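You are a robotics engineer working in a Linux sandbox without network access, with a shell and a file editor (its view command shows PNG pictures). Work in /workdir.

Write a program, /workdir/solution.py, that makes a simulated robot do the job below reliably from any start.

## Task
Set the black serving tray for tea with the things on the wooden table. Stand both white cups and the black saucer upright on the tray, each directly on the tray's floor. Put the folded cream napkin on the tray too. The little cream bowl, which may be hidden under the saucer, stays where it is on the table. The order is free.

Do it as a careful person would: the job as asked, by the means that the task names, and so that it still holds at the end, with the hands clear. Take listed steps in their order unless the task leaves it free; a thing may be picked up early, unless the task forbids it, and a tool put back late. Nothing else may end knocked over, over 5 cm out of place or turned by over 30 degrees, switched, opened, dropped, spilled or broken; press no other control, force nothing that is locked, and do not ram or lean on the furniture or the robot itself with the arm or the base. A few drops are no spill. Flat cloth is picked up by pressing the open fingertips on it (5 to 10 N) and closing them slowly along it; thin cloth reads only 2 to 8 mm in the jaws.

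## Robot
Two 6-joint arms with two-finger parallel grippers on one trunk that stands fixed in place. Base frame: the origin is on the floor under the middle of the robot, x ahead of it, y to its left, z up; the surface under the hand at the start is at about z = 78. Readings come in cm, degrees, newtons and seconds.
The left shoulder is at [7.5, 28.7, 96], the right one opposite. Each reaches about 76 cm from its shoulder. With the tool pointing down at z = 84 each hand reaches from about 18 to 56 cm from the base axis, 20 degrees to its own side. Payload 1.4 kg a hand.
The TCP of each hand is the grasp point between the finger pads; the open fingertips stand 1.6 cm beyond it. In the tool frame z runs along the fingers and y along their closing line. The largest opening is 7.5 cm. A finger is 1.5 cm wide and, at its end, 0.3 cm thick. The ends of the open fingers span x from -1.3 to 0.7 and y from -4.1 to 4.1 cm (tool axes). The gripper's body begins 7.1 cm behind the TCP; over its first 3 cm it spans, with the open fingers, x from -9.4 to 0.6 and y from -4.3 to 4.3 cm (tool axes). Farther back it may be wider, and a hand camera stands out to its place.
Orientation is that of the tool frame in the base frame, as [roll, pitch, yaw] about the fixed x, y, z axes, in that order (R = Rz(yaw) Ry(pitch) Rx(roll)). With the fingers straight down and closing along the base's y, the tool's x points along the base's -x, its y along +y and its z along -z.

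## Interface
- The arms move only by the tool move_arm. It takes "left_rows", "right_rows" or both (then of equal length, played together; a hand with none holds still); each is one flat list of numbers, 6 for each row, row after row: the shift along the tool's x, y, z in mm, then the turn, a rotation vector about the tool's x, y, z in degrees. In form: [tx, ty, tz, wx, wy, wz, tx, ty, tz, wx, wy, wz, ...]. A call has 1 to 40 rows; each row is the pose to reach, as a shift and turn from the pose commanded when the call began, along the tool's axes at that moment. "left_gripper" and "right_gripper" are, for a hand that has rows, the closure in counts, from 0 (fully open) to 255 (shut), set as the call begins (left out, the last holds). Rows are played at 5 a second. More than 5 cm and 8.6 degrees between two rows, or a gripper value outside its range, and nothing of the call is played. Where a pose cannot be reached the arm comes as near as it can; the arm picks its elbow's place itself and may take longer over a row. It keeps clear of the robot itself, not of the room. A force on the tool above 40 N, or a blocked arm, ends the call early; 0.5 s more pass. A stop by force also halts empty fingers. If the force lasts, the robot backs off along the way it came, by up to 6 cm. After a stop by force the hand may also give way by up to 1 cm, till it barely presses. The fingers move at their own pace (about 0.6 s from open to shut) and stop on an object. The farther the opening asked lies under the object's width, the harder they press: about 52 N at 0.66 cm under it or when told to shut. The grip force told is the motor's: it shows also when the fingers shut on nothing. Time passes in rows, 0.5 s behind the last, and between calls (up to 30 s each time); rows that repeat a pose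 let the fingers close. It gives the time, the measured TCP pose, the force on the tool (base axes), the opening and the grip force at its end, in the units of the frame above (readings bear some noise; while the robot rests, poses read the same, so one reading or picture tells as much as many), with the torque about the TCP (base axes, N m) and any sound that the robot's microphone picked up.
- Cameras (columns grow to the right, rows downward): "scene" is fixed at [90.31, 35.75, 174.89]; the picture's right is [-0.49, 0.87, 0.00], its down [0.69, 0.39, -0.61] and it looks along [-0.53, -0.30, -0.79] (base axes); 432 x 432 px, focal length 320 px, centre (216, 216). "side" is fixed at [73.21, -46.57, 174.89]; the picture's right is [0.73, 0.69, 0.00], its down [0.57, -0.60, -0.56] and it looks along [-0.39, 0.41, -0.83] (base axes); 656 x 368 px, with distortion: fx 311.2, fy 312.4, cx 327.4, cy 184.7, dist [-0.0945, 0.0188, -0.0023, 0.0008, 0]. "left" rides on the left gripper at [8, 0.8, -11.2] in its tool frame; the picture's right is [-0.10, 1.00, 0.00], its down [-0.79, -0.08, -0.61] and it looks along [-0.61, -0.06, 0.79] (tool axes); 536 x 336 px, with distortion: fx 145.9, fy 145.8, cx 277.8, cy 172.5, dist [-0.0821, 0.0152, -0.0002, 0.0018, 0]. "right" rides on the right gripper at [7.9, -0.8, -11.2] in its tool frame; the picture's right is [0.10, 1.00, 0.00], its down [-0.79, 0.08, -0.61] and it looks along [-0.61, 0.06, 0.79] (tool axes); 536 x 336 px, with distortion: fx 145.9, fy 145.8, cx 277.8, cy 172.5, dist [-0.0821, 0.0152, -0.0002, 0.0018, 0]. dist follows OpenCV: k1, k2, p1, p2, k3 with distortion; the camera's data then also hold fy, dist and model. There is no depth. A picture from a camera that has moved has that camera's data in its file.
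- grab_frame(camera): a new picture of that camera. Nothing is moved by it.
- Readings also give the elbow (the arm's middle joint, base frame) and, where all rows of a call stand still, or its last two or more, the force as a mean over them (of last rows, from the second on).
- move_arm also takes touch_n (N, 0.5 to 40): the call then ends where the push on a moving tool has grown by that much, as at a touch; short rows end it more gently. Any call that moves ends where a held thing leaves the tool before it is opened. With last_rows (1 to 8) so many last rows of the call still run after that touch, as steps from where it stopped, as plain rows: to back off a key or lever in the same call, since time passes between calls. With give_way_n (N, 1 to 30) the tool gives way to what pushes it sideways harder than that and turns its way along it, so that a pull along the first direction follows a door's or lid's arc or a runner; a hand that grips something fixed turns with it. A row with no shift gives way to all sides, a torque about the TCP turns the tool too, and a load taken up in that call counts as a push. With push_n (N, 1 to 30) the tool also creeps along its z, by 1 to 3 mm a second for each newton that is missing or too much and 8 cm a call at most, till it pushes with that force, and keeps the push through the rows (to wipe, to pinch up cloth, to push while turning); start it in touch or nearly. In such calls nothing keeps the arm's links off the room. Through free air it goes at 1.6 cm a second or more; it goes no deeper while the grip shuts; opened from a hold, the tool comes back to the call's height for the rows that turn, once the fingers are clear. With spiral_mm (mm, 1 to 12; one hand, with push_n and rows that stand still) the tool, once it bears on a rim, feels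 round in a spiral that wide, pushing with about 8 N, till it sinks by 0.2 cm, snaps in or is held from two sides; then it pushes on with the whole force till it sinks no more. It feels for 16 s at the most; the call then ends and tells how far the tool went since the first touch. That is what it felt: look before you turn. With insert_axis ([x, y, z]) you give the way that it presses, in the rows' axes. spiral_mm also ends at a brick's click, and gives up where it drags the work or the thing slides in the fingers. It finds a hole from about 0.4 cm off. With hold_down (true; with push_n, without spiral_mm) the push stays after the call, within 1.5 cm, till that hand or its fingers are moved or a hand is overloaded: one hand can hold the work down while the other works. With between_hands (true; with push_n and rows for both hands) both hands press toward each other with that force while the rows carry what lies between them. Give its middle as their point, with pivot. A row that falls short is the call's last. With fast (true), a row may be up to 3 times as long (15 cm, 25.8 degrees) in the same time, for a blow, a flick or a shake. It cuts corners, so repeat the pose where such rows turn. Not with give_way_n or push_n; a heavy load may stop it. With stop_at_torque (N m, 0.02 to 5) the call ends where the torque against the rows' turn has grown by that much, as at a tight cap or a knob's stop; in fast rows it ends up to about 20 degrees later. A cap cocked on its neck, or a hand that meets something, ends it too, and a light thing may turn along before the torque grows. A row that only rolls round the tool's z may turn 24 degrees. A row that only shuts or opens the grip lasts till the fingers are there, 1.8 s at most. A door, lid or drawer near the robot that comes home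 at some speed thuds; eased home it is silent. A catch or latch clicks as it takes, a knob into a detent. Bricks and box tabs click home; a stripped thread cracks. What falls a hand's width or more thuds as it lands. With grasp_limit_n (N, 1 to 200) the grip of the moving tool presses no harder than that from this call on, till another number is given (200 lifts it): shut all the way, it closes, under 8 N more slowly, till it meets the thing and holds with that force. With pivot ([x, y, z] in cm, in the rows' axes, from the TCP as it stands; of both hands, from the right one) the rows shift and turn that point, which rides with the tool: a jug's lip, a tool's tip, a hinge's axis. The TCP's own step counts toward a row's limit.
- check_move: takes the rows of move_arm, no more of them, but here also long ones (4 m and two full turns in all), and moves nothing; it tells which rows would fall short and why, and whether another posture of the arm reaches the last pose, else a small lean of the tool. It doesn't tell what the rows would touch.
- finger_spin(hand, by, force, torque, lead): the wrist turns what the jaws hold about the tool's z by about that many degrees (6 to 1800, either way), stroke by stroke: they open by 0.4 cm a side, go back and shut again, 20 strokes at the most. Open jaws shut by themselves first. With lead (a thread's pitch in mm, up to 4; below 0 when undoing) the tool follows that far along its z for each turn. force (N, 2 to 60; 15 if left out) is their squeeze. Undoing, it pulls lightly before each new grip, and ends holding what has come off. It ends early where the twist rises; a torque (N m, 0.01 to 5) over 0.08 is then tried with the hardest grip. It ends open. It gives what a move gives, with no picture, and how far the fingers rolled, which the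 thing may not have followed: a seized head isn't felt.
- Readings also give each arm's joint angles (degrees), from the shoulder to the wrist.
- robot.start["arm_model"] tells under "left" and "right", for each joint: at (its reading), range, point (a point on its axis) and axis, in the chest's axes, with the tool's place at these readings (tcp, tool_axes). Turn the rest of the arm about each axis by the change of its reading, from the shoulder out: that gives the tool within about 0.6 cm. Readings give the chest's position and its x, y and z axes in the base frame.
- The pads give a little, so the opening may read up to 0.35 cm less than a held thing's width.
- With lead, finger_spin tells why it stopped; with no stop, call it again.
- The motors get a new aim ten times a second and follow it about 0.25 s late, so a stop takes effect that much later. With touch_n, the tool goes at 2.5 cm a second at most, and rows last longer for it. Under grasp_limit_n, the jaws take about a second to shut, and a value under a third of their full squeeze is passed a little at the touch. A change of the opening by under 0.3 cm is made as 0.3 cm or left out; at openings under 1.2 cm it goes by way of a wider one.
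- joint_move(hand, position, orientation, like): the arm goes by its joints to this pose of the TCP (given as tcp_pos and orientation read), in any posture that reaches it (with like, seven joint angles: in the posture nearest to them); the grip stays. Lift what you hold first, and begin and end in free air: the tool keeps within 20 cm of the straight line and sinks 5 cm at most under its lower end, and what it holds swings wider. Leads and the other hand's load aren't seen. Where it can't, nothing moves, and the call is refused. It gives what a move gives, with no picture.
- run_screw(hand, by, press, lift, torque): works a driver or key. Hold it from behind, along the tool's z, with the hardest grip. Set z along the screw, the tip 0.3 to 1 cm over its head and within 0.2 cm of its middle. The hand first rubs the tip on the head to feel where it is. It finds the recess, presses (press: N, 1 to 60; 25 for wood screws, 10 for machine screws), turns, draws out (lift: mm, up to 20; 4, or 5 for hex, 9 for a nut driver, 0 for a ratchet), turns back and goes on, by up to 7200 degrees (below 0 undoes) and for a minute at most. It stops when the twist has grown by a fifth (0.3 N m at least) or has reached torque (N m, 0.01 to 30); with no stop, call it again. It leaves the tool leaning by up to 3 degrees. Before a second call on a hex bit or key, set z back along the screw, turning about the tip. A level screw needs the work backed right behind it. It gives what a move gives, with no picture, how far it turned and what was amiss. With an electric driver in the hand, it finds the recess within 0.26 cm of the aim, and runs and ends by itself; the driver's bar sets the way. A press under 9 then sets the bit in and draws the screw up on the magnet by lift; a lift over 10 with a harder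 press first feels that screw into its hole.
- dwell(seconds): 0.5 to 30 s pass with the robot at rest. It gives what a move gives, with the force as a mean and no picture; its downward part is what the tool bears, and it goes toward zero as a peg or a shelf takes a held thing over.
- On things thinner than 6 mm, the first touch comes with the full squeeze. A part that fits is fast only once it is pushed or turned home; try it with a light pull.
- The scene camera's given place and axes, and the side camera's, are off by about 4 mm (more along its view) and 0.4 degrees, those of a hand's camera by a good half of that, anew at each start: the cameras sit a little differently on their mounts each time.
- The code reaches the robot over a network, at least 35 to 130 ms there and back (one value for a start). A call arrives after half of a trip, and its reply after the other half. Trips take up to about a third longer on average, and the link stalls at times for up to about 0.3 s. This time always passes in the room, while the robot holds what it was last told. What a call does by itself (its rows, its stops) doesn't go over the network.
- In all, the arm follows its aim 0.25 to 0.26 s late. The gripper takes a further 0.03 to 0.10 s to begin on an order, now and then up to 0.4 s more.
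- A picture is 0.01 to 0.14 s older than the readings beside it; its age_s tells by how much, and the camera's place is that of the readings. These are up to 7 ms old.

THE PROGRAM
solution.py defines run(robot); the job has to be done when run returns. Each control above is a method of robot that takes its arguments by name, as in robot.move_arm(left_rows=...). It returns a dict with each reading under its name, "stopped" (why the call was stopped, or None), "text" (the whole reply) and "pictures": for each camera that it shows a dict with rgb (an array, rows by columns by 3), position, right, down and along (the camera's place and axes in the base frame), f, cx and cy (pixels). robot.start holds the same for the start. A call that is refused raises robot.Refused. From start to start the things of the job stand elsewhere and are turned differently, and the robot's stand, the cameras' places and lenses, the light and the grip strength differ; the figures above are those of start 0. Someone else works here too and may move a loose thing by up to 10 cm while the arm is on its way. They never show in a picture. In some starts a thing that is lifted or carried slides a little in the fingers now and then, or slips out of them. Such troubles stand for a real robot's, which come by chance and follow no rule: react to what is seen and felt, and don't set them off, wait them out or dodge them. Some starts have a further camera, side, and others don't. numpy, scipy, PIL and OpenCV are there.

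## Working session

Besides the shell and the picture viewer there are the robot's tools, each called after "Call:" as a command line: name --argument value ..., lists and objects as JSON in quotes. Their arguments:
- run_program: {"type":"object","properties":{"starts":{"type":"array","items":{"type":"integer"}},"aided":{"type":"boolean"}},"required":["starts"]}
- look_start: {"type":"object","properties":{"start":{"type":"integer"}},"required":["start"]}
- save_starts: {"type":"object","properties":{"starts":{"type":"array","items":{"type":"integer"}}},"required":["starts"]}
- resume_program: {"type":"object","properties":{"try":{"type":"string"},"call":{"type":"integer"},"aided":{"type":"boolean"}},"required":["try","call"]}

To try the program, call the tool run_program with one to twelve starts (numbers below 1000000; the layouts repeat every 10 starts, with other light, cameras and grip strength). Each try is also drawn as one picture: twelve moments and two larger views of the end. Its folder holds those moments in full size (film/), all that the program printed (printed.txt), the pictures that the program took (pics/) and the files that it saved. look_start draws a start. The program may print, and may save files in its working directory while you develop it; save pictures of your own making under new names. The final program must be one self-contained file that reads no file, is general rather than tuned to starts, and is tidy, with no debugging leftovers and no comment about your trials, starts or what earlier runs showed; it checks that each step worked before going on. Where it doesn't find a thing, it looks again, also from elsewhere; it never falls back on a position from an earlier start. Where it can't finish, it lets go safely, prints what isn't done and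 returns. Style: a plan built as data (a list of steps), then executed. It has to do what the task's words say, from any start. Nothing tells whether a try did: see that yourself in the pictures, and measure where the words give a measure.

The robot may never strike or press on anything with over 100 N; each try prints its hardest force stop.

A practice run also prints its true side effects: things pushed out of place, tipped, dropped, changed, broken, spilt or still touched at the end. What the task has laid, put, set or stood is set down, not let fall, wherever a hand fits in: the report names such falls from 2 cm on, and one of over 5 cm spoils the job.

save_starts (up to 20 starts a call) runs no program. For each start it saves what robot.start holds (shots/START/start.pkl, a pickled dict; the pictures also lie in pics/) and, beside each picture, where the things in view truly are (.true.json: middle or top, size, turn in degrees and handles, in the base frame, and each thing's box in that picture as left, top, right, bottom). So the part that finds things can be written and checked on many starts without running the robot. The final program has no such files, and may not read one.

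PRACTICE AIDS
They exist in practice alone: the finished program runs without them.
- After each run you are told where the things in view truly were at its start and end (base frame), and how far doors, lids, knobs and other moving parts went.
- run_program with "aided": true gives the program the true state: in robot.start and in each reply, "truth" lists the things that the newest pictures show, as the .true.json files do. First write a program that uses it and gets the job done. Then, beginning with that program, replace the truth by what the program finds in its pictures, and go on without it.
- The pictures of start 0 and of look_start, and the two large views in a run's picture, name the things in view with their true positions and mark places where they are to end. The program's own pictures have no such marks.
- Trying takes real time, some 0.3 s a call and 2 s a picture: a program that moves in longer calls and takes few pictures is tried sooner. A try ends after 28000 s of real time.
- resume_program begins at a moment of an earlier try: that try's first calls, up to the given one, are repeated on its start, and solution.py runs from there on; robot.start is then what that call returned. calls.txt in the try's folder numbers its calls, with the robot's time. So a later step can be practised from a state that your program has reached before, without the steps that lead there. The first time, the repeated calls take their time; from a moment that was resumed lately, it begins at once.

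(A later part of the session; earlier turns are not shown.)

```bash
cd /workdir; cat src/f_job.py
```

```text
# ---------------------------------------------------------------- the job

GRIP_FORCE = {"cup": 35, "saucer": 40}
WALL = {"cup": (0.3, 1.3), "saucer": (0.15, 1.2)}            # openings that tell of a held dish
LEAST_QUALITY = {"cup": 0.39, "saucer": 0.52}
DROOP = {"cup": 0.4, "saucer": 1.1}                          # how far a held dish may sag
LOOKOUTS = [("right", -12), ("right", 25), ("left", -25), ("left", 5)]


class Job:
    def __init__(self, robot):
        self.robot = robot
        self.arms = {hand: Arm(robot, hand) for hand in HANDS}
        self.cameras = [name for name in ("scene", "side") if name in robot.start["pictures"]]
        self.scene = Scene()
        self.tried = []              # the (foot, hand, head) of each pick so far

    # ---- looking

    def fixed_views(self):
        in_the_way = [part for arm in self.arms.values() for part in arm.parts()]
        return [View(self.robot.grab_frame(camera=name)["pictures"][name], in_the_way) for name in self.cameras]

    def survey(self):
        """Reads the scene with the arms out of the way; looks from the hands too if something is missing."""
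        for arm in self.arms.values():
            arm.park()
        scene = read_scene(self.fixed_views(), self.scene)
        if scene.missing():
            views = []
            for hand, azimuth in LOOKOUTS:
                arm = self.arms[hand]
                arm.travel(YAW_AXIS[hand] + 36 * heading(azimuth) + 12 * UP, tool_frame(azimuth, 32))
                views.append(arm.look_level(trust=0.1)[0])
                arm.park()
            scene = read_scene(self.fixed_views() + views, self.scene)
        self.scene = scene

    def borne_out(self, thing):
        """How often a new survey has found a thing at the place that a hand had doubted."""
        return sum(length(other.foot - thing.foot) < 1.5 for other in self.scene.doubted)

    def tolerance(self, thing):
        """How far from its place a hand may see a thing."""
        return 6.0 if self.borne_out(thing) else 3.0

    def doubt(self, thing):
        self.scene.doubted.append(copy(thing))
        return Trouble(f"the hand does not see the {thing.kind} where it was")

    def find_again(self, view, dish, guess, span, freedom=1.0):
        found = fit_dish(view, guess, span, freedom)
        if (found.quality < LEAST_QUALITY[dish.kind] * 0.88 ** self.borne_out(dish) or found.seen < 0.35
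                or length((found.thing.foot - dish.foot)[:2]) > self.tolerance(dish)):
            raise self.doubt(dish)
        return found.thing

    def check_napkin(self, arm):
        """Looks from the hand whether the napkin still lies there.

        Returns how far from its place the hand sees it, and the hand's error in lean."""
        napkin = self.scene.napkin
        view, error = arm.look_level()
        found = fit_outline(view, fit_outline(view, napkin).thing)
        shift = found.thing.foot - napkin.foot
        if found.quality > 0.5 and length(shift) < self.tolerance(napkin):
            return shift, error
        again = best_of([sight(self.fixed_views(), napkin, self.scene.offsets[:len(self.cameras)])], 0.5)
        if again is None or length(again.thing.foot - napkin.foot) > 1.5:
            raise self.doubt(napkin)
        return np.zeros(3), error

    def follow_tray(self, views, held):
        """Looks whether the tray has been moved, and moves what is on it along in the scene."""
        scene = self.scene
        found = find_tray([view.without(held) for view in views], scene.tray, scene.offsets[:len(views)])
        if found is None:
            return False
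        tray = replace(found.thing, yaw=scene.tray.yaw + wrap(found.thing.yaw - scene.tray.yaw, 180))
        if length(tray.foot - scene.tray.foot) < 1.8 and abs(tray.yaw - scene.tray.yaw) < 5:
            return False
        for thing in self.on_tray():
            thing.foot = tray.to_base(scene.tray.to_own(thing.foot))
            thing.yaw += tray.yaw - scene.tray.yaw
        scene.tray = tray
        return True

    # ---- what is done

    def on_tray(self):
        return [thing for thing in self.scene.to_set() if self.scene.depth_on_tray(thing.foot) > 0]

    def stands_well(self, thing):
        """Whether a thing is upright on the tray's floor, clear of its walls and of the other things."""
        scene = self.scene
        if thing is None or thing.leans or scene.depth_on_tray(thing.foot) <= 0:
            return False
        others = [t for t in self.on_tray() if t is not thing and thing.kind == "cup"]
        spots = [spot_of(scene, t) for t in others + [thing]]
        return gaps(spots, len(others)).min() > -0.7

    def saucer_done(self):
        return self.stands_well(self.scene.saucer)

    def napkin_done(self):
        return self.stands_well(self.scene.napkin)

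    def cups_done(self, count):
        return sum(self.stands_well(cup) for cup in self.scene.cups) >= count

    def layout(self, thing):
        """The place for a thing, the places left for those that come after it, and the least gap."""
        others = [t for t in self.scene.to_set() if t is not thing]
        places, gap = arrange(self.scene, [t for t in others if self.stands_well(t)],
                              [thing] + [t for t in others if not self.stands_well(t)])
        return places[0], places[1:], gap

    def crowding(self):
        """The thing on the tray, if any, that has to move to leave room for the rest."""
        things = self.scene.to_set()
        staying, moving = [t for t in things if self.stands_well(t)], [t for t in things if not self.stands_well(t)]
        gap = self.layout(moving[0])[2] if staying and moving else 0
        if gap > -0.3:
            return None
        better, thing = max(((self.layout(t)[2], t) for t in staying), key=itemgetter(0))
        return thing if better > gap + 0.7 else None

    def make_room(self):
        thing = self.crowding()
        if thing.kind == "cup":
            self.set_dish([thing])
        else:
            self.slide(thing, self.layout(thing)[0].foot - thing.foot)

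    def slide(self, thing, shift):
        """Draws the napkin or the saucer along under the shut fingertips."""
        hand, tip, frame = plan_slide(self.scene, thing, shift)
        arm = self.arms[hand]
        tcp = tip - frame @ FINGERTIPS
        arm.travel(overhead(hand, tcp, frame, tcp[2] + 8), frame, opening=0)
        aside = self.check_napkin(arm)[0] if thing.kind == "napkin" else UP
        arm.move(tcp + aside + 1.5 * UP, frame, step=1.0)
        arm.touch_down()
        thing.foot = thing.foot + shift
        arm.move(arm.tcp + shift, step=0.5)
        arm.move(overhead(hand, arm.tcp, frame, arm.tcp[2] + 4), frame, step=0.7)

    # ---- cups and saucer

    def set_saucer(self):
        scene, saucer = self.scene, self.scene.saucer
        if saucer is None:
            raise NoWay("the saucer is not to be seen")
        if scene.can_slide(saucer):
            self.slide(saucer, self.layout(saucer)[0].foot - saucer.foot)
        elif saucer.leans or lies_low(saucer) and not picks(scene, saucer):
            self.slide(saucer, plan_freeing(scene))
        else:
            self.set_dish([saucer])

    def set_cup(self):
        waiting = [cup for cup in self.scene.cups if not self.stands_well(cup)]
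        self.set_dish(sorted(waiting, key=lambda cup: (self.borne_out(cup), self.scene.depth_on_tray(cup.foot) < 0)))

    def fresh_picks(self, dish):
        """The ways to pick a dish up, with those made worse that have failed on it where it stands."""
        failed = [(hand, head) for foot, hand, head in self.tried if length(foot - dish.foot) < 2]
        return [(hand, grasp, value - sum(np.exp(-(wrap(HEADS - head) / 30) ** 2) for h, head in failed if h == hand))
                for hand, grasp, value in picks(self.scene, dish)]

    def set_dish(self, dishes):
        """Brings the first of these dishes that can be brought."""
        obstacle = NoWay("a cup is not to be seen")
        for dish in dishes:
            place, to_come, _ = self.layout(dish)
            try:
                plan = plan_transfer(self.scene, dish, place.foot, to_come, self.fresh_picks(dish))
            except NoWay as trouble:
                obstacle = trouble
                continue
            arm = self.arms[plan.hand]
            self.tried.append((dish.foot, plan.hand, plan.pick_head))
            grasp = self.pick_dish(arm, dish, plan.grasp, plan.pick_head)
            try:
                return self.bring_dish(arm, dish, replace(plan, grasp=grasp), place.foot)
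            except Trouble:          # the next survey looks for it under the hand
                dish.foot = np.r_[(arm.tcp - arm.frame @ grasp.frame.T @ grasp.offset)[:2], TABLE_Z]
                raise
        raise obstacle

    def pick_dish(self, arm, dish, grasp, head):
        """Takes a dish where the hand's own camera sees it; returns the grasp as it came out."""
        opening = pick_opening(dish)
        tcp, frame = grasp.pose(dish.foot, head, dish.lean)
        arm.travel(overhead(arm.hand, tcp + grasp.way_out(head, dish.lean), frame, tcp[2] + 8), frame, opening)
        view = arm.look()
        error = plumb_error(view)
        upright = UPRIGHT if error is None else error.T
        guess = replace(dish, lean=upright @ dish.lean)
        found = self.find_again(view, dish, guess, self.tolerance(dish) + 0.5, 1.6 if dish.leans else 1.0)
        freedom = 1.0 if dish.kind == "cup" else 0.2     # from low down, a saucer's height and lean can't be told
        for _ in range(4):
            before, frame = grasp.pose(found.foot, head, found.lean)
            arm.move(before + grasp.way_out(head, found.lean), frame)
            found = self.find_again(arm.look(), dish, found, 1.4, freedom)
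            tcp, frame = grasp.pose(found.foot, head, found.lean)
            if length(tcp - before) < (0.9 if dish.kind == "cup" else 1.6):
                break
        else:
            raise Trouble(f"the {dish.kind} does not keep still")
        tcp = before + (0.6 if dish.kind == "cup" else 0.3) * (tcp - before)
        if dish.kind == "cup":       # the two cups differ in size, which one camera takes for height
            tcp[2] -= (found.foot[2] - dish.foot[2]) / 2
        tcp[2] += 0.4 * lies_low(dish)
        if dish.kind == "saucer":
            self.scene.handled = dish
        arm.move(tcp, frame, step=0.8, within=0.6)
        arm.grip(0, rows=8, force=GRIP_FORCE[dish.kind])
        try:
            self.check_hold(arm, dish.kind)
        except Trouble:
            arm.grip(opening, rows=6)
            arm.move(arm.tcp + grasp.way_out(head, found.lean), step=0.7)
            raise
        spin = turn("z", head)
        if dish.leans:               # the carrying turns it upright
            dish.foot, dish.lean = np.r_[(arm.tcp - spin @ grasp.offset)[:2], TABLE_Z], UPRIGHT
            arm.move(arm.tcp + 2.5 * UP, step=0.8)
            return replace(grasp, frame=spin.T @ upright @ spin @ grasp.frame)
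        dish.foot = np.r_[found.foot[:2], dish.foot[2]]
        offset = np.r_[grasp.offset[:2], arm.tcp[2] - dish.foot[2]]
        return replace(grasp, frame=spin.T @ frame, offset=offset)

    def bring_dish(self, arm, dish, plan, foot):
        grasp, origin = plan.grasp, dish.foot
        tcp, frame = grasp.pose(origin, plan.pick_head)
        load = SHAPES[dish.kind] + origin
        if dish.kind == "cup":
            load = np.r_[load, dish.to_base(HANDLE - 0.5 * UP)]
        load, tcp = (load - DROOP[dish.kind] * UP - tcp) @ frame, arm.tcp
        for _ in range(3):
            goal = grasp.pose(foot, plan.place_head)
            path = carry_path(arm.hand, (tcp, frame), goal, load, self.scene.solids(dish))
            arm.move(*path[0], step=0.8, within=0.6)
            self.check_hold(arm, dish.kind)
            arm.follow(path[1:] + path[-1:])
            self.check_hold(arm, dish.kind)
            tcp, frame = path[-1]
            views = self.fixed_views()
            if foot is origin or not self.follow_tray(views, arm.tcp + load @ arm.frame.T):
                break
            try:
                place, to_come, _ = self.layout(dish)
                held = [(arm.hand, grasp, np.where(HEADS == plan.pick_head, 0, NO_WAY))]
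                foot, plan = place.foot, plan_transfer(self.scene, dish, place.foot, to_come, held)
            except NoWay:
                foot, plan = origin, replace(plan, place_head=plan.pick_head)
        held = arm.tcp - grasp.pose(0, plan.place_head)[0]
        error = 0 if foot is origin else held_error(views, self.scene.offsets, dish.kind, held)
        self.release_dish(arm, grasp, foot - error, plan.place_head)
        dish.foot = foot

    @staticmethod
    def check_hold(arm, kind):
        least, most = WALL[kind]
        if not least < arm.reading("width") < most:
            raise Trouble(f"the {kind} is not in the fingers")

    @staticmethod
    def release_dish(arm, grasp, foot, head):
        tcp, frame = grasp.pose(foot, head)
        slant = frame[:, 2] * (1, 1, 0)                  # a slanted hand creeps forward as it presses
        arm.move(tcp + 2.0 * UP - 1.1 * length(slant) * slant, frame, step=0.8, within=0.45)
        arm.touch_down()
        arm.grip(RELEASE_OPENING[grasp.kind], rows=6)
        arm.move(arm.tcp + grasp.way_out(head), frame, step=0.7)

    # ---- the napkin

    def set_napkin(self):
        scene, napkin = self.scene, self.scene.napkin
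        if napkin is None:
            raise NoWay("the napkin is not to be seen")
        if scene.can_slide(napkin):
            self.slide(napkin, self.layout(napkin)[0].foot - napkin.foot)
            return
        arm = self.arms[napkin_hand(scene)]
        shift = plan_drag(scene, arm.hand)
        if shift.any():
            self.slide(napkin, shift)
            return
        place = self.layout(napkin)[0]
        self.pinch_napkin(arm)
        self.lay_napkin(arm, place)

    def pinch_napkin(self, arm):
        _, tips, frames = pinch_merit(self.scene, arm.hand, self.scene.napkin, np.zeros((1, 3)))
        wanted = frame = frames[0]
        tcp = pinching(tips[0], wanted)
        arm.travel(overhead(arm.hand, tcp, frame, tcp[2] + 8), frame, opening=7.5)
        shift, error = self.check_napkin(arm)
        tcp, errors = tcp + shift, [error]
        for height in (2.5, 0):
            known = [error for error in errors if error is not None]
            frame = known[-1].T @ wanted if known else wanted
            arm.move(tcp + height * UP, frame, step=0.8)
            if height:
                errors.append(arm.look_level()[1])
        arm.press_until(7.0, tries=7)
        for opening in (6.0, 4.5, 3.0, 1.5):
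            arm.grip(opening, rows=2)
            arm.press_until(5.0, tries=2)
        arm.grip(0, rows=6)
        arm.press(-6)
        if arm.reading("width") < 0.15:
            raise Trouble("the fingers caught no cloth")
        tail = heading(np.degrees(np.arctan2(wanted[1, 1], wanted[0, 1])))
        arm.move(overhead(arm.hand, tcp + 3 * tail, wanted, tcp[2] + 7, 12), wanted, step=0.7)
        arm.move(overhead(arm.hand, tcp + 8 * tail, wanted, TABLE_Z + NAPKIN_HANG + 4.5, 12), wanted, step=1.0)
        if arm.reading("width") < 0.1:
            raise Trouble("the napkin slipped out")

    def lay_napkin(self, arm, place):
        for _ in range(3):
            way = heading(place.yaw)
            wanted = tool_frame(place.yaw + 90, lay_merit(self.scene, arm.hand, place.foot[None], place.yaw)[1][0])
            tcp = pinching(place.foot + (NAPKIN[0] - PINCH_FROM_END - 1.0) * way, wanted)
            arm.swing(overhead(arm.hand, tcp - 14.5 * way, wanted, TABLE_Z + NAPKIN_HANG + 4.5, 0), wanted)
            if not self.follow_tray(self.fixed_views(), arm.tcp + lathe([(6, 0), (6, -NAPKIN_HANG)], 8)):
                break
            place = self.layout(self.scene.napkin)[0]
        error = arm.look_level()[1]
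        frame = wanted if error is None else error.T @ wanted
        poses, last = [], (arm.tcp, arm.frame)
        for back, height in ((14, 14), (9, 8.5), (4, 4), (0, 1.4), (0, 0.5)):
            poses += steps_between(last, (tcp - back * way + height * UP, frame), 0.9)
            last = poses[-1]
        arm.follow(poses + [last] * 2)
        for opening in (1.5, 3.0, 4.5, 6.0, 7.5):        # opening under pressure smooths the pinch out
            arm.press_until(3.0, tries=2)
            arm.grip(opening, rows=3)
        arm.press(-4)
        arm.move(overhead(arm.hand, arm.tcp, frame, arm.tcp[2] + 5), frame, step=0.7)
        self.scene.napkin = place

    def let_go(self):
        """Sets down whatever a hand still holds, opens it, and draws it out from under the saucer."""
        for arm in self.arms.values():
            if arm.reading("width") > 1.4:
                continue
            with suppress(Trouble, self.robot.Refused):
                if arm.reading("width") > 0.1:
                    arm.touch_down(rows=30)
            with suppress(Trouble, self.robot.Refused):
                arm.grip(2.4)
                if abs(arm.frame[2, 1]) > 0.6:
                    arm.move(arm.tcp - 4.5 * arm.frame[:, 2], step=0.7)


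@dataclass
class Step:
    words: str
    act: object
    done: object
    tries: int


PLAN = [
    Step("make room on the tray", Job.make_room, lambda job: job.crowding() is None, tries=3),
    Step("stand the saucer on the tray", Job.set_saucer, Job.saucer_done, tries=8),
    Step("lay the napkin on the tray", Job.set_napkin, Job.napkin_done, tries=10),
    Step("stand the first cup on the tray", Job.set_cup, lambda job: job.cups_done(1), tries=7),
    Step("stand the second cup on the tray", Job.set_cup, lambda job: job.cups_done(2), tries=7),
]


def run(robot):
    job = Job(robot)
    tries_left = {step.words: step.tries for step in PLAN}
    put_off = dict.fromkeys(tries_left, 0)
    undone = PLAN
    for _ in range(sum(tries_left.values()) + 1):
        step = None
        try:
            job.survey()
            undone = [step for step in PLAN if not (job.scene.tray and step.done(job))]
            step = min((s for s in undone if tries_left[s.words]), key=lambda s: put_off[s.words], default=None)
            if step is None:
                break
            tries_left[step.words] -= 1
            if job.scene.tray is None:
                raise NoWay("the tray is not to be seen")
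            step.act(job)
        except (Trouble, robot.Refused) as trouble:
            print(f"Trying to {step.words if step else 'look at the table'}: {trouble}.")
            if isinstance(trouble, NoWay):
                put_off[step.words] += 1
            job.let_go()
    for step in undone:
        print(f"Not done: {step.words}.")
    if not undone:
        print("The tray is set.")
```

```bash
cd /workdir; cat src/c_see.py
```

```text
# ---------------------------------------------------------------- seeing

SEARCH_CELL = 0.5
SEARCH_X = np.arange(8.0, 100.0, SEARCH_CELL)
SEARCH_Y = np.arange(-72.0, 72.0, SEARCH_CELL)
TABLE_X, TABLE_Y = (18.0, 92.0), (-62.0, 60.0)       # where things are looked for
PALE = ("cup", "napkin", "bowl")
LEANS = {"cup": (20, 68, 15), "saucer": (5, 28, 8)}  # least and most that a fallen dish leans, and the search's step


def level_off(step):
    return step / (np.abs(step) + 0.6)


class View:
    """A picture with its camera, and maps of how pale and how wooden each pixel looks."""

    def __init__(self, picture, in_the_way=(), trust=1.0):
        self.trust = trust
        self.place = np.array(picture["position"], float)
        axes = np.array([picture["right"], picture["down"], picture["along"]], float).T
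        self.axes = Rotation.from_matrix(axes).as_matrix()
        self.focal = np.array([picture["f"], picture.get("fy", picture["f"])], float)
        self.centre = np.array([picture["cx"], picture["cy"]], float) - 0.5
        self.lens = np.array(picture.get("dist", np.zeros(5)), float)
        self.rgb = np.asarray(picture["rgb"])[..., :3]
        soft = cv2.GaussianBlur(self.rgb.astype(np.float32), (0, 0), 0.7)
        self.wood = (soft[..., 0] - soft[..., 1]) / (soft.sum(2) + 20) / 0.1
        self.pale = np.log(soft[..., 2] + 15) / 0.5
        self.light = np.log(soft.mean(2) + 10) / 0.3
        self.red = np.log(soft[..., 0] + 10) / 0.15
        self.blue = (soft @ (1, -3, 2)) / (soft.sum(2) + 20) / 0.06
        self.open = np.ones(self.wood.shape, np.float32)     # 0 where the robot is in the way
        for cloud in in_the_way:
            self.cover(cloud)

    def cover(self, cloud):
        """Marks what lies behind a convex cloud as out of sight."""
        cloud = cloud[(cloud - self.place) @ self.axes[:, 2] > 1]
        if len(cloud) > 2:
            hull = cv2.convexHull(np.round(self.project(cloud)).astype(np.int32))
            cv2.fillConvexPoly(self.open, hull, 0)
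            cv2.polylines(self.open, [hull], True, 0, 3)

    def without(self, cloud):
        view = copy(self)
        view.open = self.open.copy()
        view.cover(cloud)
        return view

    def project(self, points):
        q = (points - self.place) @ self.axes
        depth = np.maximum(q[..., 2], 1e-3)
        x, y = q[..., 0] / depth, q[..., 1] / depth
        r2 = np.minimum(x * x + y * y, 9.0)
        k1, k2, p1, p2, k3 = self.lens
        gain = 1 + r2 * (k1 + r2 * (k2 + r2 * k3))
        bent = np.stack([x * gain + 2 * p1 * x * y + p2 * (r2 + 2 * x * x),
                         y * gain + 2 * p2 * x * y + p1 * (r2 + 2 * y * y)], -1)
        return np.clip(bent * self.focal + self.centre, -3000, 3000)

    def rays(self, pixels):
        matrix = np.array([[self.focal[0], 0, self.centre[0]], [0, self.focal[1], self.centre[1]], [0, 0, 1]])
        flat = cv2.undistortPointsIter(np.asarray(pixels, float).reshape(-1, 1, 2), matrix, self.lens,
                                       None, None, (3, 40, 1e-6)).reshape(-1, 2)
        rays = np.c_[flat, np.ones(len(flat))] @ self.axes.T
        return rays / length(rays)[:, None]

    @staticmethod
    def read(image, pixels):
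        return map_coordinates(image, [pixels[..., 1], pixels[..., 0]], order=1, cval=0.0)

    def from_above(self, image, z):
        """The image as it would look from straight above, for things at height z."""
        x, y = np.meshgrid(SEARCH_X, SEARCH_Y, indexing="ij")
        pixels = self.project(np.stack([x, y, np.full_like(x, z)], -1)).astype(np.float32)
        return cv2.remap(image, pixels[..., 0], pixels[..., 1], cv2.INTER_LINEAR)

    def silhouette(self, cloud, count):
        """Points along the outline of a convex cloud, and the outward normals in the picture."""
        pixels = self.project(cloud)
        hull = cv2.convexHull(pixels.astype(np.float32), returnPoints=False)[:, 0]
        hull = np.r_[hull, hull[0]]
        run = np.r_[0, np.cumsum(length(np.diff(pixels[hull], axis=0)) + 1e-6)]

        def at(share):
            return np.stack([np.interp(share * run[-1], run, cloud[hull, k], period=run[-1]) for k in range(3)], -1)

        share = (np.arange(count) + 0.5) / count
        along = self.project(at(share + 0.3 / count)) - self.project(at(share - 0.3 / count))
        normals = along[:, ::-1] * (1, -1) / (length(along)[:, None] + 1e-9)
        points = at(share)
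        return points, normals * np.sign(((self.project(points) - pixels.mean(0)) * normals).sum())

    def contrast(self, kind, points, normals, reach):
        """How like an edge of that kind of thing each point looks (-1..1), and whether it is in sight."""
        pixels = self.project(points)
        inner, outer = pixels - reach * normals, pixels + reach * normals

        def rise(image, far=1):
            return self.read(image, pixels + far * reach * normals) - self.read(image, pixels - far * reach * normals)

        def line(way):
            a, b, c = (2.5 * self.read(self.light, pixels + k * reach * way) for k in (-1, 0, 1))
            return 0.7 * level_off(np.hypot(a - c, 2 * b - a - c)) + 0.2 * level_off(2 * np.maximum(2 * b - a - c, 0))

        if kind in PALE:
            value = level_off(-rise(self.pale))
        elif kind == "crease":       # lighter or darker, as the lamps stand
            value = np.abs(level_off(1.5 * rise(self.light, 0.45)))
        elif kind == "glossy":       # black glaze, seen at a slant, may mirror the windows
            red = rise(self.red)
            value = 0.45 * level_off(1.5 * rise(self.wood)) + 0.7 * level_off(np.maximum(red, -0.8 * red) / 2)
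        elif kind == "faint":        # black on black: a thin line, a little bluer inside, and no mere shadow
            value = (line(normals) - line(normals[:, ::-1] * (1, -1))
                     - 0.3 * level_off(rise(self.blue, 2)) - 0.15 * level_off(2.5 * rise(self.light)))
            on_wood = np.clip((self.read(self.wood, pixels + 2.5 * normals) - 0.9) / 0.6, 0, 1)
            value += on_wood * (0.8 * level_off(1.5 * rise(self.wood)) - 0.05 - value)
        else:
            value = level_off(1.5 * rise(self.wood))
        seen = np.minimum(self.read(self.open, inner), self.read(self.open, outer)) > 0.99
        return seen * value, seen


@dataclass
class Sighting:
    thing: Thing
    quality: float                   # mean contrast along the part of the outline in sight
    seen: float                      # that part's share
    fits: list = None                # the single views' sightings behind a merged one


def fit_outline(view, guess):
    """Shifts, sizes and turns a thing on its level until its outline lies on the picture's edges."""
    kind, thing, size = guess.kind, guess, np.ones(3)
    spread = np.array([1.2, 1.2] + {"tray": [0.006, 2.0], "napkin": [0.05, 4.0, 0.05]}.get(kind, [0.025]))
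    outlines = [(kind, SHAPES[kind] * np.r_[guess.half / NAPKIN, 1], 56)]
    if kind == "tray":               # its shadow, or glare, may take the colour out of the wood beside it
        outlines = [(kind, SHAPES[kind], 96)] + [("crease", cloud, 36) for cloud in TRAY_CREASES]

    def unpack(x):
        x = np.pad(x, ((0, 0), (0, 5 - x.shape[1])))
        none = np.zeros(len(x))
        return np.c_[x[:, :2], none], np.exp(np.c_[x[:, 2] + x[:, 4], x[:, 2] - x[:, 4], none]), x[:, 3]

    for reach, share in ((2.5, 1.0), (1.4, 0.3)):
        lines = [(look, *view.silhouette(thing.to_base(cloud * size), count)) for look, cloud, count in outlines]

        def edges(x):
            shift, stretch, yaw = unpack(x)
            spin, foot = turn("z", thing.yaw + yaw).transpose(0, 2, 1), (thing.foot + shift)[:, None]
            return np.concatenate([view.contrast(look, (thing.to_own(points) * stretch[:, None]) @ spin + foot, normals, reach)
                                   for look, points, normals in lines], -1)

        best = climb(lambda x: edges(x)[0].mean(1) - (0.0015 if kind == "tray" else 0.003) * length(x / spread) ** 2,
                     np.zeros(len(spread)), share * spread, rounds=6, batch=200)[0]
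        values, seen = edges(best[None])
        shift, stretch, yaw = (part[0] for part in unpack(best[None]))
        thing, size = replace(thing, foot=thing.foot + shift, yaw=thing.yaw + yaw), size * stretch
    if kind == "napkin":
        thing.half = guess.half * size[:2]
    return Sighting(thing, values.sum() / max(seen.sum(), 1), seen.mean())


def candidates(views, kind, z, count):
    """The likeliest places of a thing with its foot at z: alike inside, unlike just outside."""
    size = {"tray": 30, "napkin": 14, "saucer": 11, "bowl": 8}[kind]
    span = np.arange(-size, size + 0.01, SEARCH_CELL)
    cells = grid(span, span, [0]).reshape(len(span), len(span), 3)
    level = z + (0.3 if kind == "napkin" else 2.1)
    looks = sight = 0
    for view in views:
        plain = np.clip((1.5 - view.wood) / 0.8, 0, 1)
        white = np.clip((view.pale - np.percentile(view.pale, 99) + 2.0) / 1.2, 0, 1)
        image = {"tray": plain, "saucer": plain * (1 - white)}.get(kind, plain * white)
        looks = looks + view.from_above((image * view.open).astype(np.float32), level)
        sight = sight + view.from_above(view.open, level)
    looks = np.where(sight > 0.5, looks / np.maximum(sight, 0.5), 0.4).astype(np.float32)
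    yaws = {"tray": np.arange(0, 180, 5), "napkin": np.arange(0, 180, 10)}.get(kind, [0])
    scores = []
    for yaw in yaws:
        own = cells @ turn("z", yaw)
        if kind == "tray":
            depth = box_depth(own, TRAY_OUTER - (0.8, 0))
        elif kind == "napkin":
            depth = box_depth(own, NAPKIN)
        else:
            depth = RADIUS[kind] - length(own)
        inside, around = (depth > 0.3) & (depth < 5), (depth < -0.5) & (depth > -2.8)
        scores.append(cv2.filter2D(looks, -1, (inside / inside.sum() - around / around.sum()).astype(np.float32)))
    best, which = np.max(scores, 0), np.argmax(scores, 0)
    x, y = np.meshgrid(SEARCH_X, SEARCH_Y, indexing="ij")
    best[(x < TABLE_X[0]) | (x > TABLE_X[1]) | (y < TABLE_Y[0]) | (y > TABLE_Y[1])] = -1
    found = []
    for _ in range(count):
        i = np.unravel_index(best.argmax(), best.shape)
        if best[i] > 0.15:
            found.append(Thing(kind, np.array([x[i], y[i], z]), float(yaws[which[i]])))
        best[np.hypot(x - x[i], y - y[i]) < 7] = -1
    return found


def handle_direction(views, cups):
    """The direction of a cup's handle; cups holds the cup as it lies in each view."""
    angles = np.arange(0, 360, 5)
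    total = np.zeros(len(angles))
    for view, cup in zip(views, cups):
        body = np.zeros(view.wood.shape, np.float32)
        outline = view.project(view.silhouette(cup.to_base(SHAPES["cup"] * (1.1, 1.1, 1.02)), 40)[0])
        cv2.fillConvexPoly(body, np.round(outline).astype(np.int32), 1)
        handles = HANDLE @ (cup.lean @ turn("z", angles)).transpose(0, 2, 1) + cup.foot
        total += np.interp(handles[..., 2].min(1) - TABLE_Z, (-1.0, -0.3, 1.0, 2.0), (-1, 0.15, 0.15, 0))   # it may rest on it
        pixels = view.project(handles)
        shown = view.read(view.open * (1 - body), pixels) > 0.5
        pale = view.read(view.pale, pixels)
        sides = [np.where(np.roll(shown, k, 0), np.roll(pale, k, 0), -np.inf) for k in (4, -4)]
        beside = np.where(np.isfinite(np.maximum(*sides)), np.maximum(*sides), pale)
        total += np.where(shown, np.clip(pale - beside, -0.5, 1.5) - 0.2, 0).mean(1)
    return float(angles[(total + 0.5 * (np.roll(total, 1) + np.roll(total, -1))).argmax()])


def fit_dish(view, guess, span, freedom=1.0):
    """A cup's or saucer's place as a hand camera sees it; freedom is the play given to height and lean."""
    kind, rim = guess.kind, HEIGHT[guess.kind] * UP
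    look = "glossy" if kind == "saucer" else kind
    ring, play = heading(np.arange(0, 360, 9)), freedom * np.array([1.0, 4.0, 4.0])
    x = np.zeros(5)

    def lean(x):
        return Rotation.from_rotvec(np.radians(np.c_[x[:, 3:], np.zeros(len(x))])).as_matrix() @ guess.lean

    def placed(points, x):
        return (points - rim) @ lean(x).transpose(0, 2, 1) + (guess.foot + guess.lean @ rim + x[:, :3])[:, None]

    def bright_rim(x):
        on, within, beyond = (view.project(placed(r * ring + rim, x)) for r in (4.42, 3.8, 5.0))
        ridge = view.read(view.light, on) - (view.read(view.light, within) + view.read(view.light, beyond)) / 2
        return (view.read(view.open, on) * ridge / (np.abs(ridge) + 1)).mean(1)

    for stage, reach in enumerate((3.5, 2.2, 1.4, 1.0)):
        cloud = placed(SHAPES[kind], x[None])[0]
        points, normals = view.silhouette(cloud, 72)
        own = (points - placed(rim[None], x[None])[0]) @ lean(x[None])[0] + rim

        def score(tries):
            values, seen = view.contrast(look, placed(own, tries), normals, reach)
            total = values.sum(1) / np.maximum(seen.sum(1), 40)
            if kind == "cup" and stage:
                total = total + 0.4 * bright_rim(tries)
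            return total - 0.006 * length(tries[:, 2:] / play) ** 2

        if stage == 0:
            steps = np.arange(-span, span + 0.01, 0.35)
            tries = grid(steps, steps, play[0] * np.linspace(-1.2, 1.2, 5), [0], [0])
            x = tries[score(tries).argmax()]
        x = climb(score, x, np.r_[0.6, 0.6, 0.6 * play] / (1 + 0.7 * stage), rounds=10)[0]
    values, seen = view.contrast(look, placed(own, x[None]), normals, 1.5)
    quality = values.sum() / max(seen.sum(), 1)
    if kind == "cup":                # its shaded wall may look like the table, its rim never does
        quality = (quality + bright_rim(x[None])[0]) / 2
    found = replace(guess, foot=placed(np.zeros((1, 3)), x[None])[0, 0], lean=lean(x[None])[0])
    return Sighting(found, quality, seen.mean())


def plumb_error(view):
    """The turn that takes a hand camera's read axes to its true ones, from the room's upright edges.

    Returns None where too few edges agree."""
    grey = cv2.cvtColor(np.ascontiguousarray(view.rgb), cv2.COLOR_RGB2GRAY) / 255.0
    lines = cv2.createLineSegmentDetector().detect((255 * grey ** 0.6).astype(np.uint8))[0]
    if lines is None:
        return None
    ends = lines.reshape(-1, 2, 2).astype(float)
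    size = length(ends[:, 0] - ends[:, 1])
    rays = view.rays(ends).reshape(-1, 2, 3)
    normals = np.cross(rays[:, 0], rays[:, 1])
    normals /= length(normals)[:, None] + 1e-12
    level = length(rays.mean(1)[:, :2])
    keep = (size > 12) & (level > 0.5) & (np.abs(normals[:, 2]) < 0.22 * level) & (view.read(view.open, ends.mean(1)) > 0.99)
    normals, size, level = normals[keep], size[keep], level[keep]
    steps = np.radians(np.arange(-8, 8.01, 0.15))
    uprights = grid(steps, steps, [1])
    misfit = np.degrees(uprights @ normals.T / level) / (0.35 + 12 / size)
    best = (np.exp(-0.5 * misfit ** 2) @ size).argmax()
    if (np.abs(misfit[best]) < 2).sum() < 5 or np.abs(uprights[best, :2]).max() >= steps[-1]:
        return None
    return Rotation.from_rotvec([uprights[best, 1], -uprights[best, 0], 0]).as_matrix()


@dataclass
class Scene:
    tray: Thing = None
    offsets: np.ndarray = None       # how far from there each camera sees the tray
    saucer: Thing = None
    napkin: Thing = None
    bowl: Thing = None
    cups: list = field(default_factory=list)
    upright: list = field(default_factory=list)      # where cups stood when the scene was read
    doubted: list = field(default_factory=list)      # things that the fixed cameras saw and a hand did not
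    handled: Thing = None            # the saucer as last known, once a hand has touched it

    def to_set(self):
        return [thing for thing in (self.saucer, self.napkin, *self.cups) if thing]

    def solids(self, *but):
        things = [self.tray, self.saucer, self.bowl, *self.cups]
        return [t for t in things if t is not None and not any(t is b for b in but)]

    def depth_on_tray(self, points):
        return box_depth(self.tray.to_own(points), TRAY_FLOOR)

    def over_rim(self, point):
        return self.depth_on_tray(point) < 1.5 and box_depth(self.tray.to_own(point), TRAY_OUTER) > -0.5

    def can_slide(self, thing):
        """Whether it is the napkin or the saucer, with its lowest part on the tray's floor."""
        return thing.kind != "cup" and self.depth_on_tray(thing.foot + 12 * thing.lean[:, 2]) > 0

    def resting(self, thing):
        """The thing upright, at the height of what lies under it."""
        z = FLOOR_Z if self.depth_on_tray(thing.foot) > 0 else TABLE_Z
        return replace(thing, foot=np.r_[thing.foot[:2], z], lean=UPRIGHT)

    def saucer_room(self, feet):
        """The space between a saucer on the table at each of these places and what could prop it up."""
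        room = np.maximum(-box_depth(self.tray.to_own(feet), TRAY_OUTER) - RADIUS["saucer"], self.depth_on_tray(feet) - 6.2)
        for thing in filter(None, [self.bowl, *self.cups]):
            room = np.minimum(room, length((feet - thing.foot)[..., :2]) - RADIUS["saucer"] - 4.0)
        return room

    def missing(self):
        return ([kind for kind in ("tray", "saucer", "napkin") if getattr(self, kind) is None]
                + ["cup"] * (2 - len(self.cups)))


def sight(views, guess, offsets=None):
    """One thing fitted in every view, and the merged result; offsets are the views' own errors."""
    offsets = np.zeros((len(views), 3)) if offsets is None else offsets
    fits = [fit_outline(view, replace(guess, foot=guess.foot + offset)) for view, offset in zip(views, offsets)]
    weights = np.array([view.trust * fit.seen ** 2 * max(fit.quality - 0.3, 0.01) ** 2 + 1e-9
                        for view, fit in zip(views, fits)])
    weights /= weights.sum()

    def mean(values):
        return weights @ np.array(values)

    thing = replace(guess, foot=mean([fit.thing.foot for fit in fits] - offsets),
                    yaw=mean([fit.thing.yaw for fit in fits]), half=mean([fit.thing.half for fit in fits]))
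    return Sighting(thing, mean([fit.quality for fit in fits]), mean([fit.seen for fit in fits]), fits)


def best_of(sightings, least):
    good = [s for s in sightings if s.quality >= least and s.seen > 0.4]
    return max(good, key=lambda s: s.quality * s.seen ** 0.3, default=None)


def find_tray(views, former, offsets=None):
    guesses = candidates(views, "tray", TABLE_Z, 3 if former else 5) + ([former] if former else [])
    found = best_of([sight(views, guess, offsets) for guess in guesses], 0.45)
    return found and best_of([found, sight(views, found.thing, offsets)], 0.45)


def outline_scores(view, kind, feet, reach, lean=UPRIGHT):
    """How well a dish's outline shows with its foot at each of these places, which lie close together."""
    middle = feet.mean(0)
    points, normals = view.silhouette(SHAPES[kind] @ lean.T + middle, 72)
    values, seen = view.contrast("faint" if kind == "saucer" else kind, points - middle + feet[:, None], normals, reach)
    return values.sum(1) / np.maximum(seen.sum(1), 50 if kind == "saucer" else 36)


def rim_scores(view, feet, lean):
    """The same for the bright rim of a cup."""
    middle = feet.mean(0)
    points, normals = view.silhouette(lathe([(4.42, 6.55)]) @ lean.T + middle, 40)
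    pixels = view.project(points - middle + feet[:, None])
    on, within, beyond = (view.read(view.light, pixels + k * normals) for k in (0, -1.8, 1.8))
    return (view.read(view.open, pixels) * (0.6 * level_off(4 * (on - within)) + 0.4 * level_off(4 * (on - beyond)))).mean(1)


def place_dish(views, offsets, dish, span):
    """The best place within span for a dish that keeps its lean and height: its score, and the dish there."""
    step, reach, sizes = (0.45, 1.5, [1.0]) if span > 1 else (0.2, 1.2, [0.97, 1.0, 1.03])
    steps = np.arange(-round(span / step), round(span / step) + 1) * step
    feet = dish.foot + grid(steps, steps, [0])
    found = []
    for size in sizes:
        scores = np.array([outline_scores(view, dish.kind, feet + offset, reach, size * dish.lean)
                           + (0.5 * rim_scores(view, feet + offset, size * dish.lean) if dish.kind == "cup" else 0)
                           for view, offset in zip(views, offsets)])
        trust = [view.trust for view in views]
        foot = feet[np.average(scores, axis=0, weights=trust).argmax()]
        found.append((np.average(scores[:, length(feet - foot) < 0.5].max(1), weights=trust), replace(dish, foot=foot)))
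    return max(found, key=itemgetter(0))


def upright_score(views, offsets, dish):
    return place_dish(views, offsets, place_dish(views, offsets, dish, 2.0)[1], 0.6)[0]


def leaning_fit(views, offsets, dish, span, unlike=()):
    """The leaning dish within span of this one that fits the views best: its score, and that dish.

    It does not lean like the dishes in unlike."""
    least, most, step = LEANS[dish.kind]
    middle = 0.6 * HEIGHT[dish.kind] * UP

    def tipping(dish, angles):
        lean = tipped(angles)
        foot = dish.to_base(middle) - lean @ middle
        return replace(dish, foot=np.r_[foot[:2], TABLE_Z + 0.15 - (SHAPES[dish.kind] @ lean[2]).min()], lean=lean)

    rough = [(*place_dish(views, offsets, tipping(dish, angles), span), angles)
             for angles in step * grid(range(-4, 5), range(-4, 5))
             if least < length(angles) < most and all(tipped(angles)[:, 2] @ other.lean[:, 2] < 0.88 for other in unlike)]
    return max((place_dish(views, offsets, tipping(near, angles + change), 0.6)
                for _, near, angles in sorted(rough, key=itemgetter(0))[-3:]
                for change in step / 3 * grid((-1, 0, 1), (-1, 0, 1))), key=itemgetter(0))


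def cup_as_it_lies(views, offsets, cup, before):
    """The cup that was taken to be upright, or a tipped one if it has moved and that fits clearly better."""
    if before.tray is None or any(length(foot - cup.foot) < 0.8 for foot in before.upright):
        return cup
    doubted = [thing for thing in before.doubted[-1:] if thing.leans and length(thing.foot - cup.foot) < 6]
    score, fallen = leaning_fit(views, offsets, cup, 2.0, doubted)
    if fallen.lean[2, 2] > 0.94 or score < upright_score(views, offsets, cup) + 0.09:
        return cup
    fallen.yaw = handle_direction(views, [replace(fallen, foot=fallen.foot + offset) for offset in offsets])
    return fallen


def held_error(views, offsets, kind, foot):
    """How far from foot the fixed cameras see the dish that a hand holds over the tray."""
    steps = np.arange(-3.9, 4.0, 0.3)
    shifts = grid(steps, steps, [0])
    total, weight = np.zeros(3), 0.03
    for view, offset in zip(views, offsets):
        scores = outline_scores(view, kind, foot + offset + shifts, 1.3) / (0.5 if kind == "saucer" else 1)
        scores -= 0.015 * length(shifts) ** 2
        trust = max(scores.max() - 0.42, 0)
        total, weight = total + trust * shifts[scores.argmax()], weight + trust
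    return total / weight


def saucer_on_tray(views, scene, former):
    """The saucer if it stands on the tray, where its outline hardly shows; most likely at its former place."""
    feet = scene.tray.to_base(grid(np.arange(-12, 12.1, 0.4), np.arange(-8.4, 8.5, 0.4), [FLOOR_Z - TABLE_Z]))
    scores = [outline_scores(view, "saucer", feet + offset, 1.2) for view, offset in zip(views, scene.offsets)]
    score = np.average(scores, axis=0, weights=[view.trust for view in views])
    if former:
        score += 0.08 * np.exp(-length(feet - former.foot) ** 2 / 6)
    return Thing("saucer", feet[score.argmax()]) if score.max() > 0.27 else None


def level_saucer(views, scene, before):
    """The saucer if it lies level: on the bowl, on the table or on the tray."""
    def best_at(z):
        found = [sight(views, guess, scene.offsets) for guess in candidates(views, "saucer", z, 4)]
        found = best_of([s for s in found if box_depth(scene.tray.to_own(s.thing.foot), TRAY_OUTER) < 1], 0.58)
        return found and found.thing

    raised = None if scene.bowl else best_at(TABLE_Z + HEIGHT["bowl"])
    if raised and (not before.handled or not before.bowl or length((raised.foot - before.bowl.foot)[:2]) < 4):
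        return raised
    return best_at(TABLE_Z) or saucer_on_tray(views, scene, before.handled)


def propped_saucer(views, scene, former):
    """The saucer if it leans on something near its former place, or lies on the tray's rim, and that fits best."""
    score, saucer = leaning_fit(views, scene.offsets, former, 7.0)
    level = Thing("saucer", np.r_[saucer.to_base(1.4 * UP)[:2], TABLE_Z + TRAY_HEIGHT])
    level_score, level = place_dish(views, scene.offsets, place_dish(views, scene.offsets, level, 2.5)[1], 0.6)
    if level_score > score - 0.01 and scene.over_rim(level.foot):
        score, saucer = level_score, level
    on_bowl = scene.bowl is not None and length((saucer.foot - scene.bowl.foot)[:2]) < 4.5
    if score < 0.3 or on_bowl or scene.saucer_room(saucer.foot) > -0.5:
        return None
    return None if scene.saucer and score < upright_score(views, scene.offsets, scene.saucer) + 0.02 else saucer


def cup_candidates(view, count):
    """The places on the table where a cup's outline shows best."""
    feet = grid(np.arange(*TABLE_X), np.arange(*TABLE_Y), [TABLE_Z])
    blocks = (feet[:, :2] // 20) @ (1, 100)
    scores = np.zeros(len(feet))
    for block in np.unique(blocks):
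        scores[blocks == block] = outline_scores(view, "cup", feet[blocks == block], 2.5)
    found = []
    while len(found) < count and scores.max() > 0.3:
        found.append(Thing("cup", feet[scores.argmax()]))
        scores[length(feet - found[-1].foot) < 5] = 0
    return found


def round_things(views, scene, before):
    """The sightings of cups and of the bowl, best first."""
    guesses = []
    for guess in (before.cups + [cup for view in views for cup in cup_candidates(view, 4)]
                  + candidates(views, "bowl", TABLE_Z, 4)):
        if all(length(guess.foot - other.foot) > 2.5 for other in guesses):
            guesses.append(scene.resting(replace(guess, kind="cup")))
    found = []
    for guess in guesses:
        cup = best_of([sight(views, guess, scene.offsets)], 0.4)
        found.append(cup and best_of([sight(views, scene.resting(cup.thing), scene.offsets)], 0.48))
        if scene.depth_on_tray(guess.foot) < 0:
            found.append(best_of([sight(views, replace(guess, kind="bowl"), scene.offsets)], 0.68))

    def rank(sighting):              # bowl and cup look alike, but the bowl stays where it is
        thing = sighting.thing
        former = before.bowl is not None and length(thing.foot - before.bowl.foot) < 4
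        quality = np.average([fit.quality for fit in sighting.fits],
                             weights=[view.trust * fit.seen ** 2 + 1e-9 for view, fit in zip(views, sighting.fits)])
        return quality * sighting.seen ** 0.3 + (thing.kind == "bowl") * (0.3 if former else -0.03)

    kept = []
    for sighting in sorted(filter(None, found), key=rank, reverse=True):
        if all(length(sighting.thing.foot - other.thing.foot) > 6.5 for other in kept):
            sighting.thing.yaw = handle_direction(views, [fit.thing for fit in sighting.fits])
            kept.append(sighting)
    return kept


def read_scene(views, before):
    """Finds all things in the views, masking each once it is sure; before is the scene as last known."""
    tray = find_tray(views, before.tray)
    if tray is None:
        return Scene(bowl=before.bowl, doubted=before.doubted, handled=before.handled)
    offsets = [(fit.thing.foot - tray.thing.foot) * (fit.quality > 0.45 and fit.seen > 0.5) for fit in tray.fits]
    scene = Scene(tray.thing, np.array(offsets), doubted=before.doubted)

    def masked(cloud):
        return [view.without(cloud + offset) for view, offset in zip(views, scene.offsets)]

    bare, rounds = views, round_things(views, scene, before)
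    scene.bowl = next((s.thing for s in rounds if s.thing.kind == "bowl"), None)
    cups = [s for s in rounds if s.thing.kind == "cup"]
    scene.cups = [s.thing for s in cups if s.quality > 0.62][:2]
    for thing in scene.solids(scene.tray):
        views = masked(1.1 * SHAPES[thing.kind] + thing.foot)

    guesses = candidates(views, "napkin", TABLE_Z, 2) + ([before.napkin] if before.napkin else [])
    napkin = best_of([sight(views, scene.resting(guess), scene.offsets) for guess in guesses], 0.5)
    if napkin:
        scene.napkin = napkin.thing
        views = masked(scene.napkin.to_base(mirrored([(*scene.napkin.half + 0.3, 0.5)])))
        cups = [s for s in cups if box_depth(scene.napkin.to_own(s.thing.foot), scene.napkin.half) < 1.0]
    scene.cups = (scene.cups + [s.thing for s in cups if s.quality <= 0.62])[:2]
    scene.cups = [cup_as_it_lies(bare, scene.offsets, cup, before) for cup in scene.cups]
    scene.upright = [cup.foot for cup in scene.cups if not cup.leans]

    scene.saucer = level_saucer(views, scene, before)
    if before.handled:
        scene.bowl = scene.bowl or before.bowl
        scene.saucer = propped_saucer(views, scene, before.handled) or scene.saucer
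        scene.handled = scene.saucer or before.handled
    if scene.saucer and not lies_low(scene.saucer):
        scene.bowl = Thing("bowl", np.r_[scene.saucer.foot[:2], TABLE_Z])
    return scene
```

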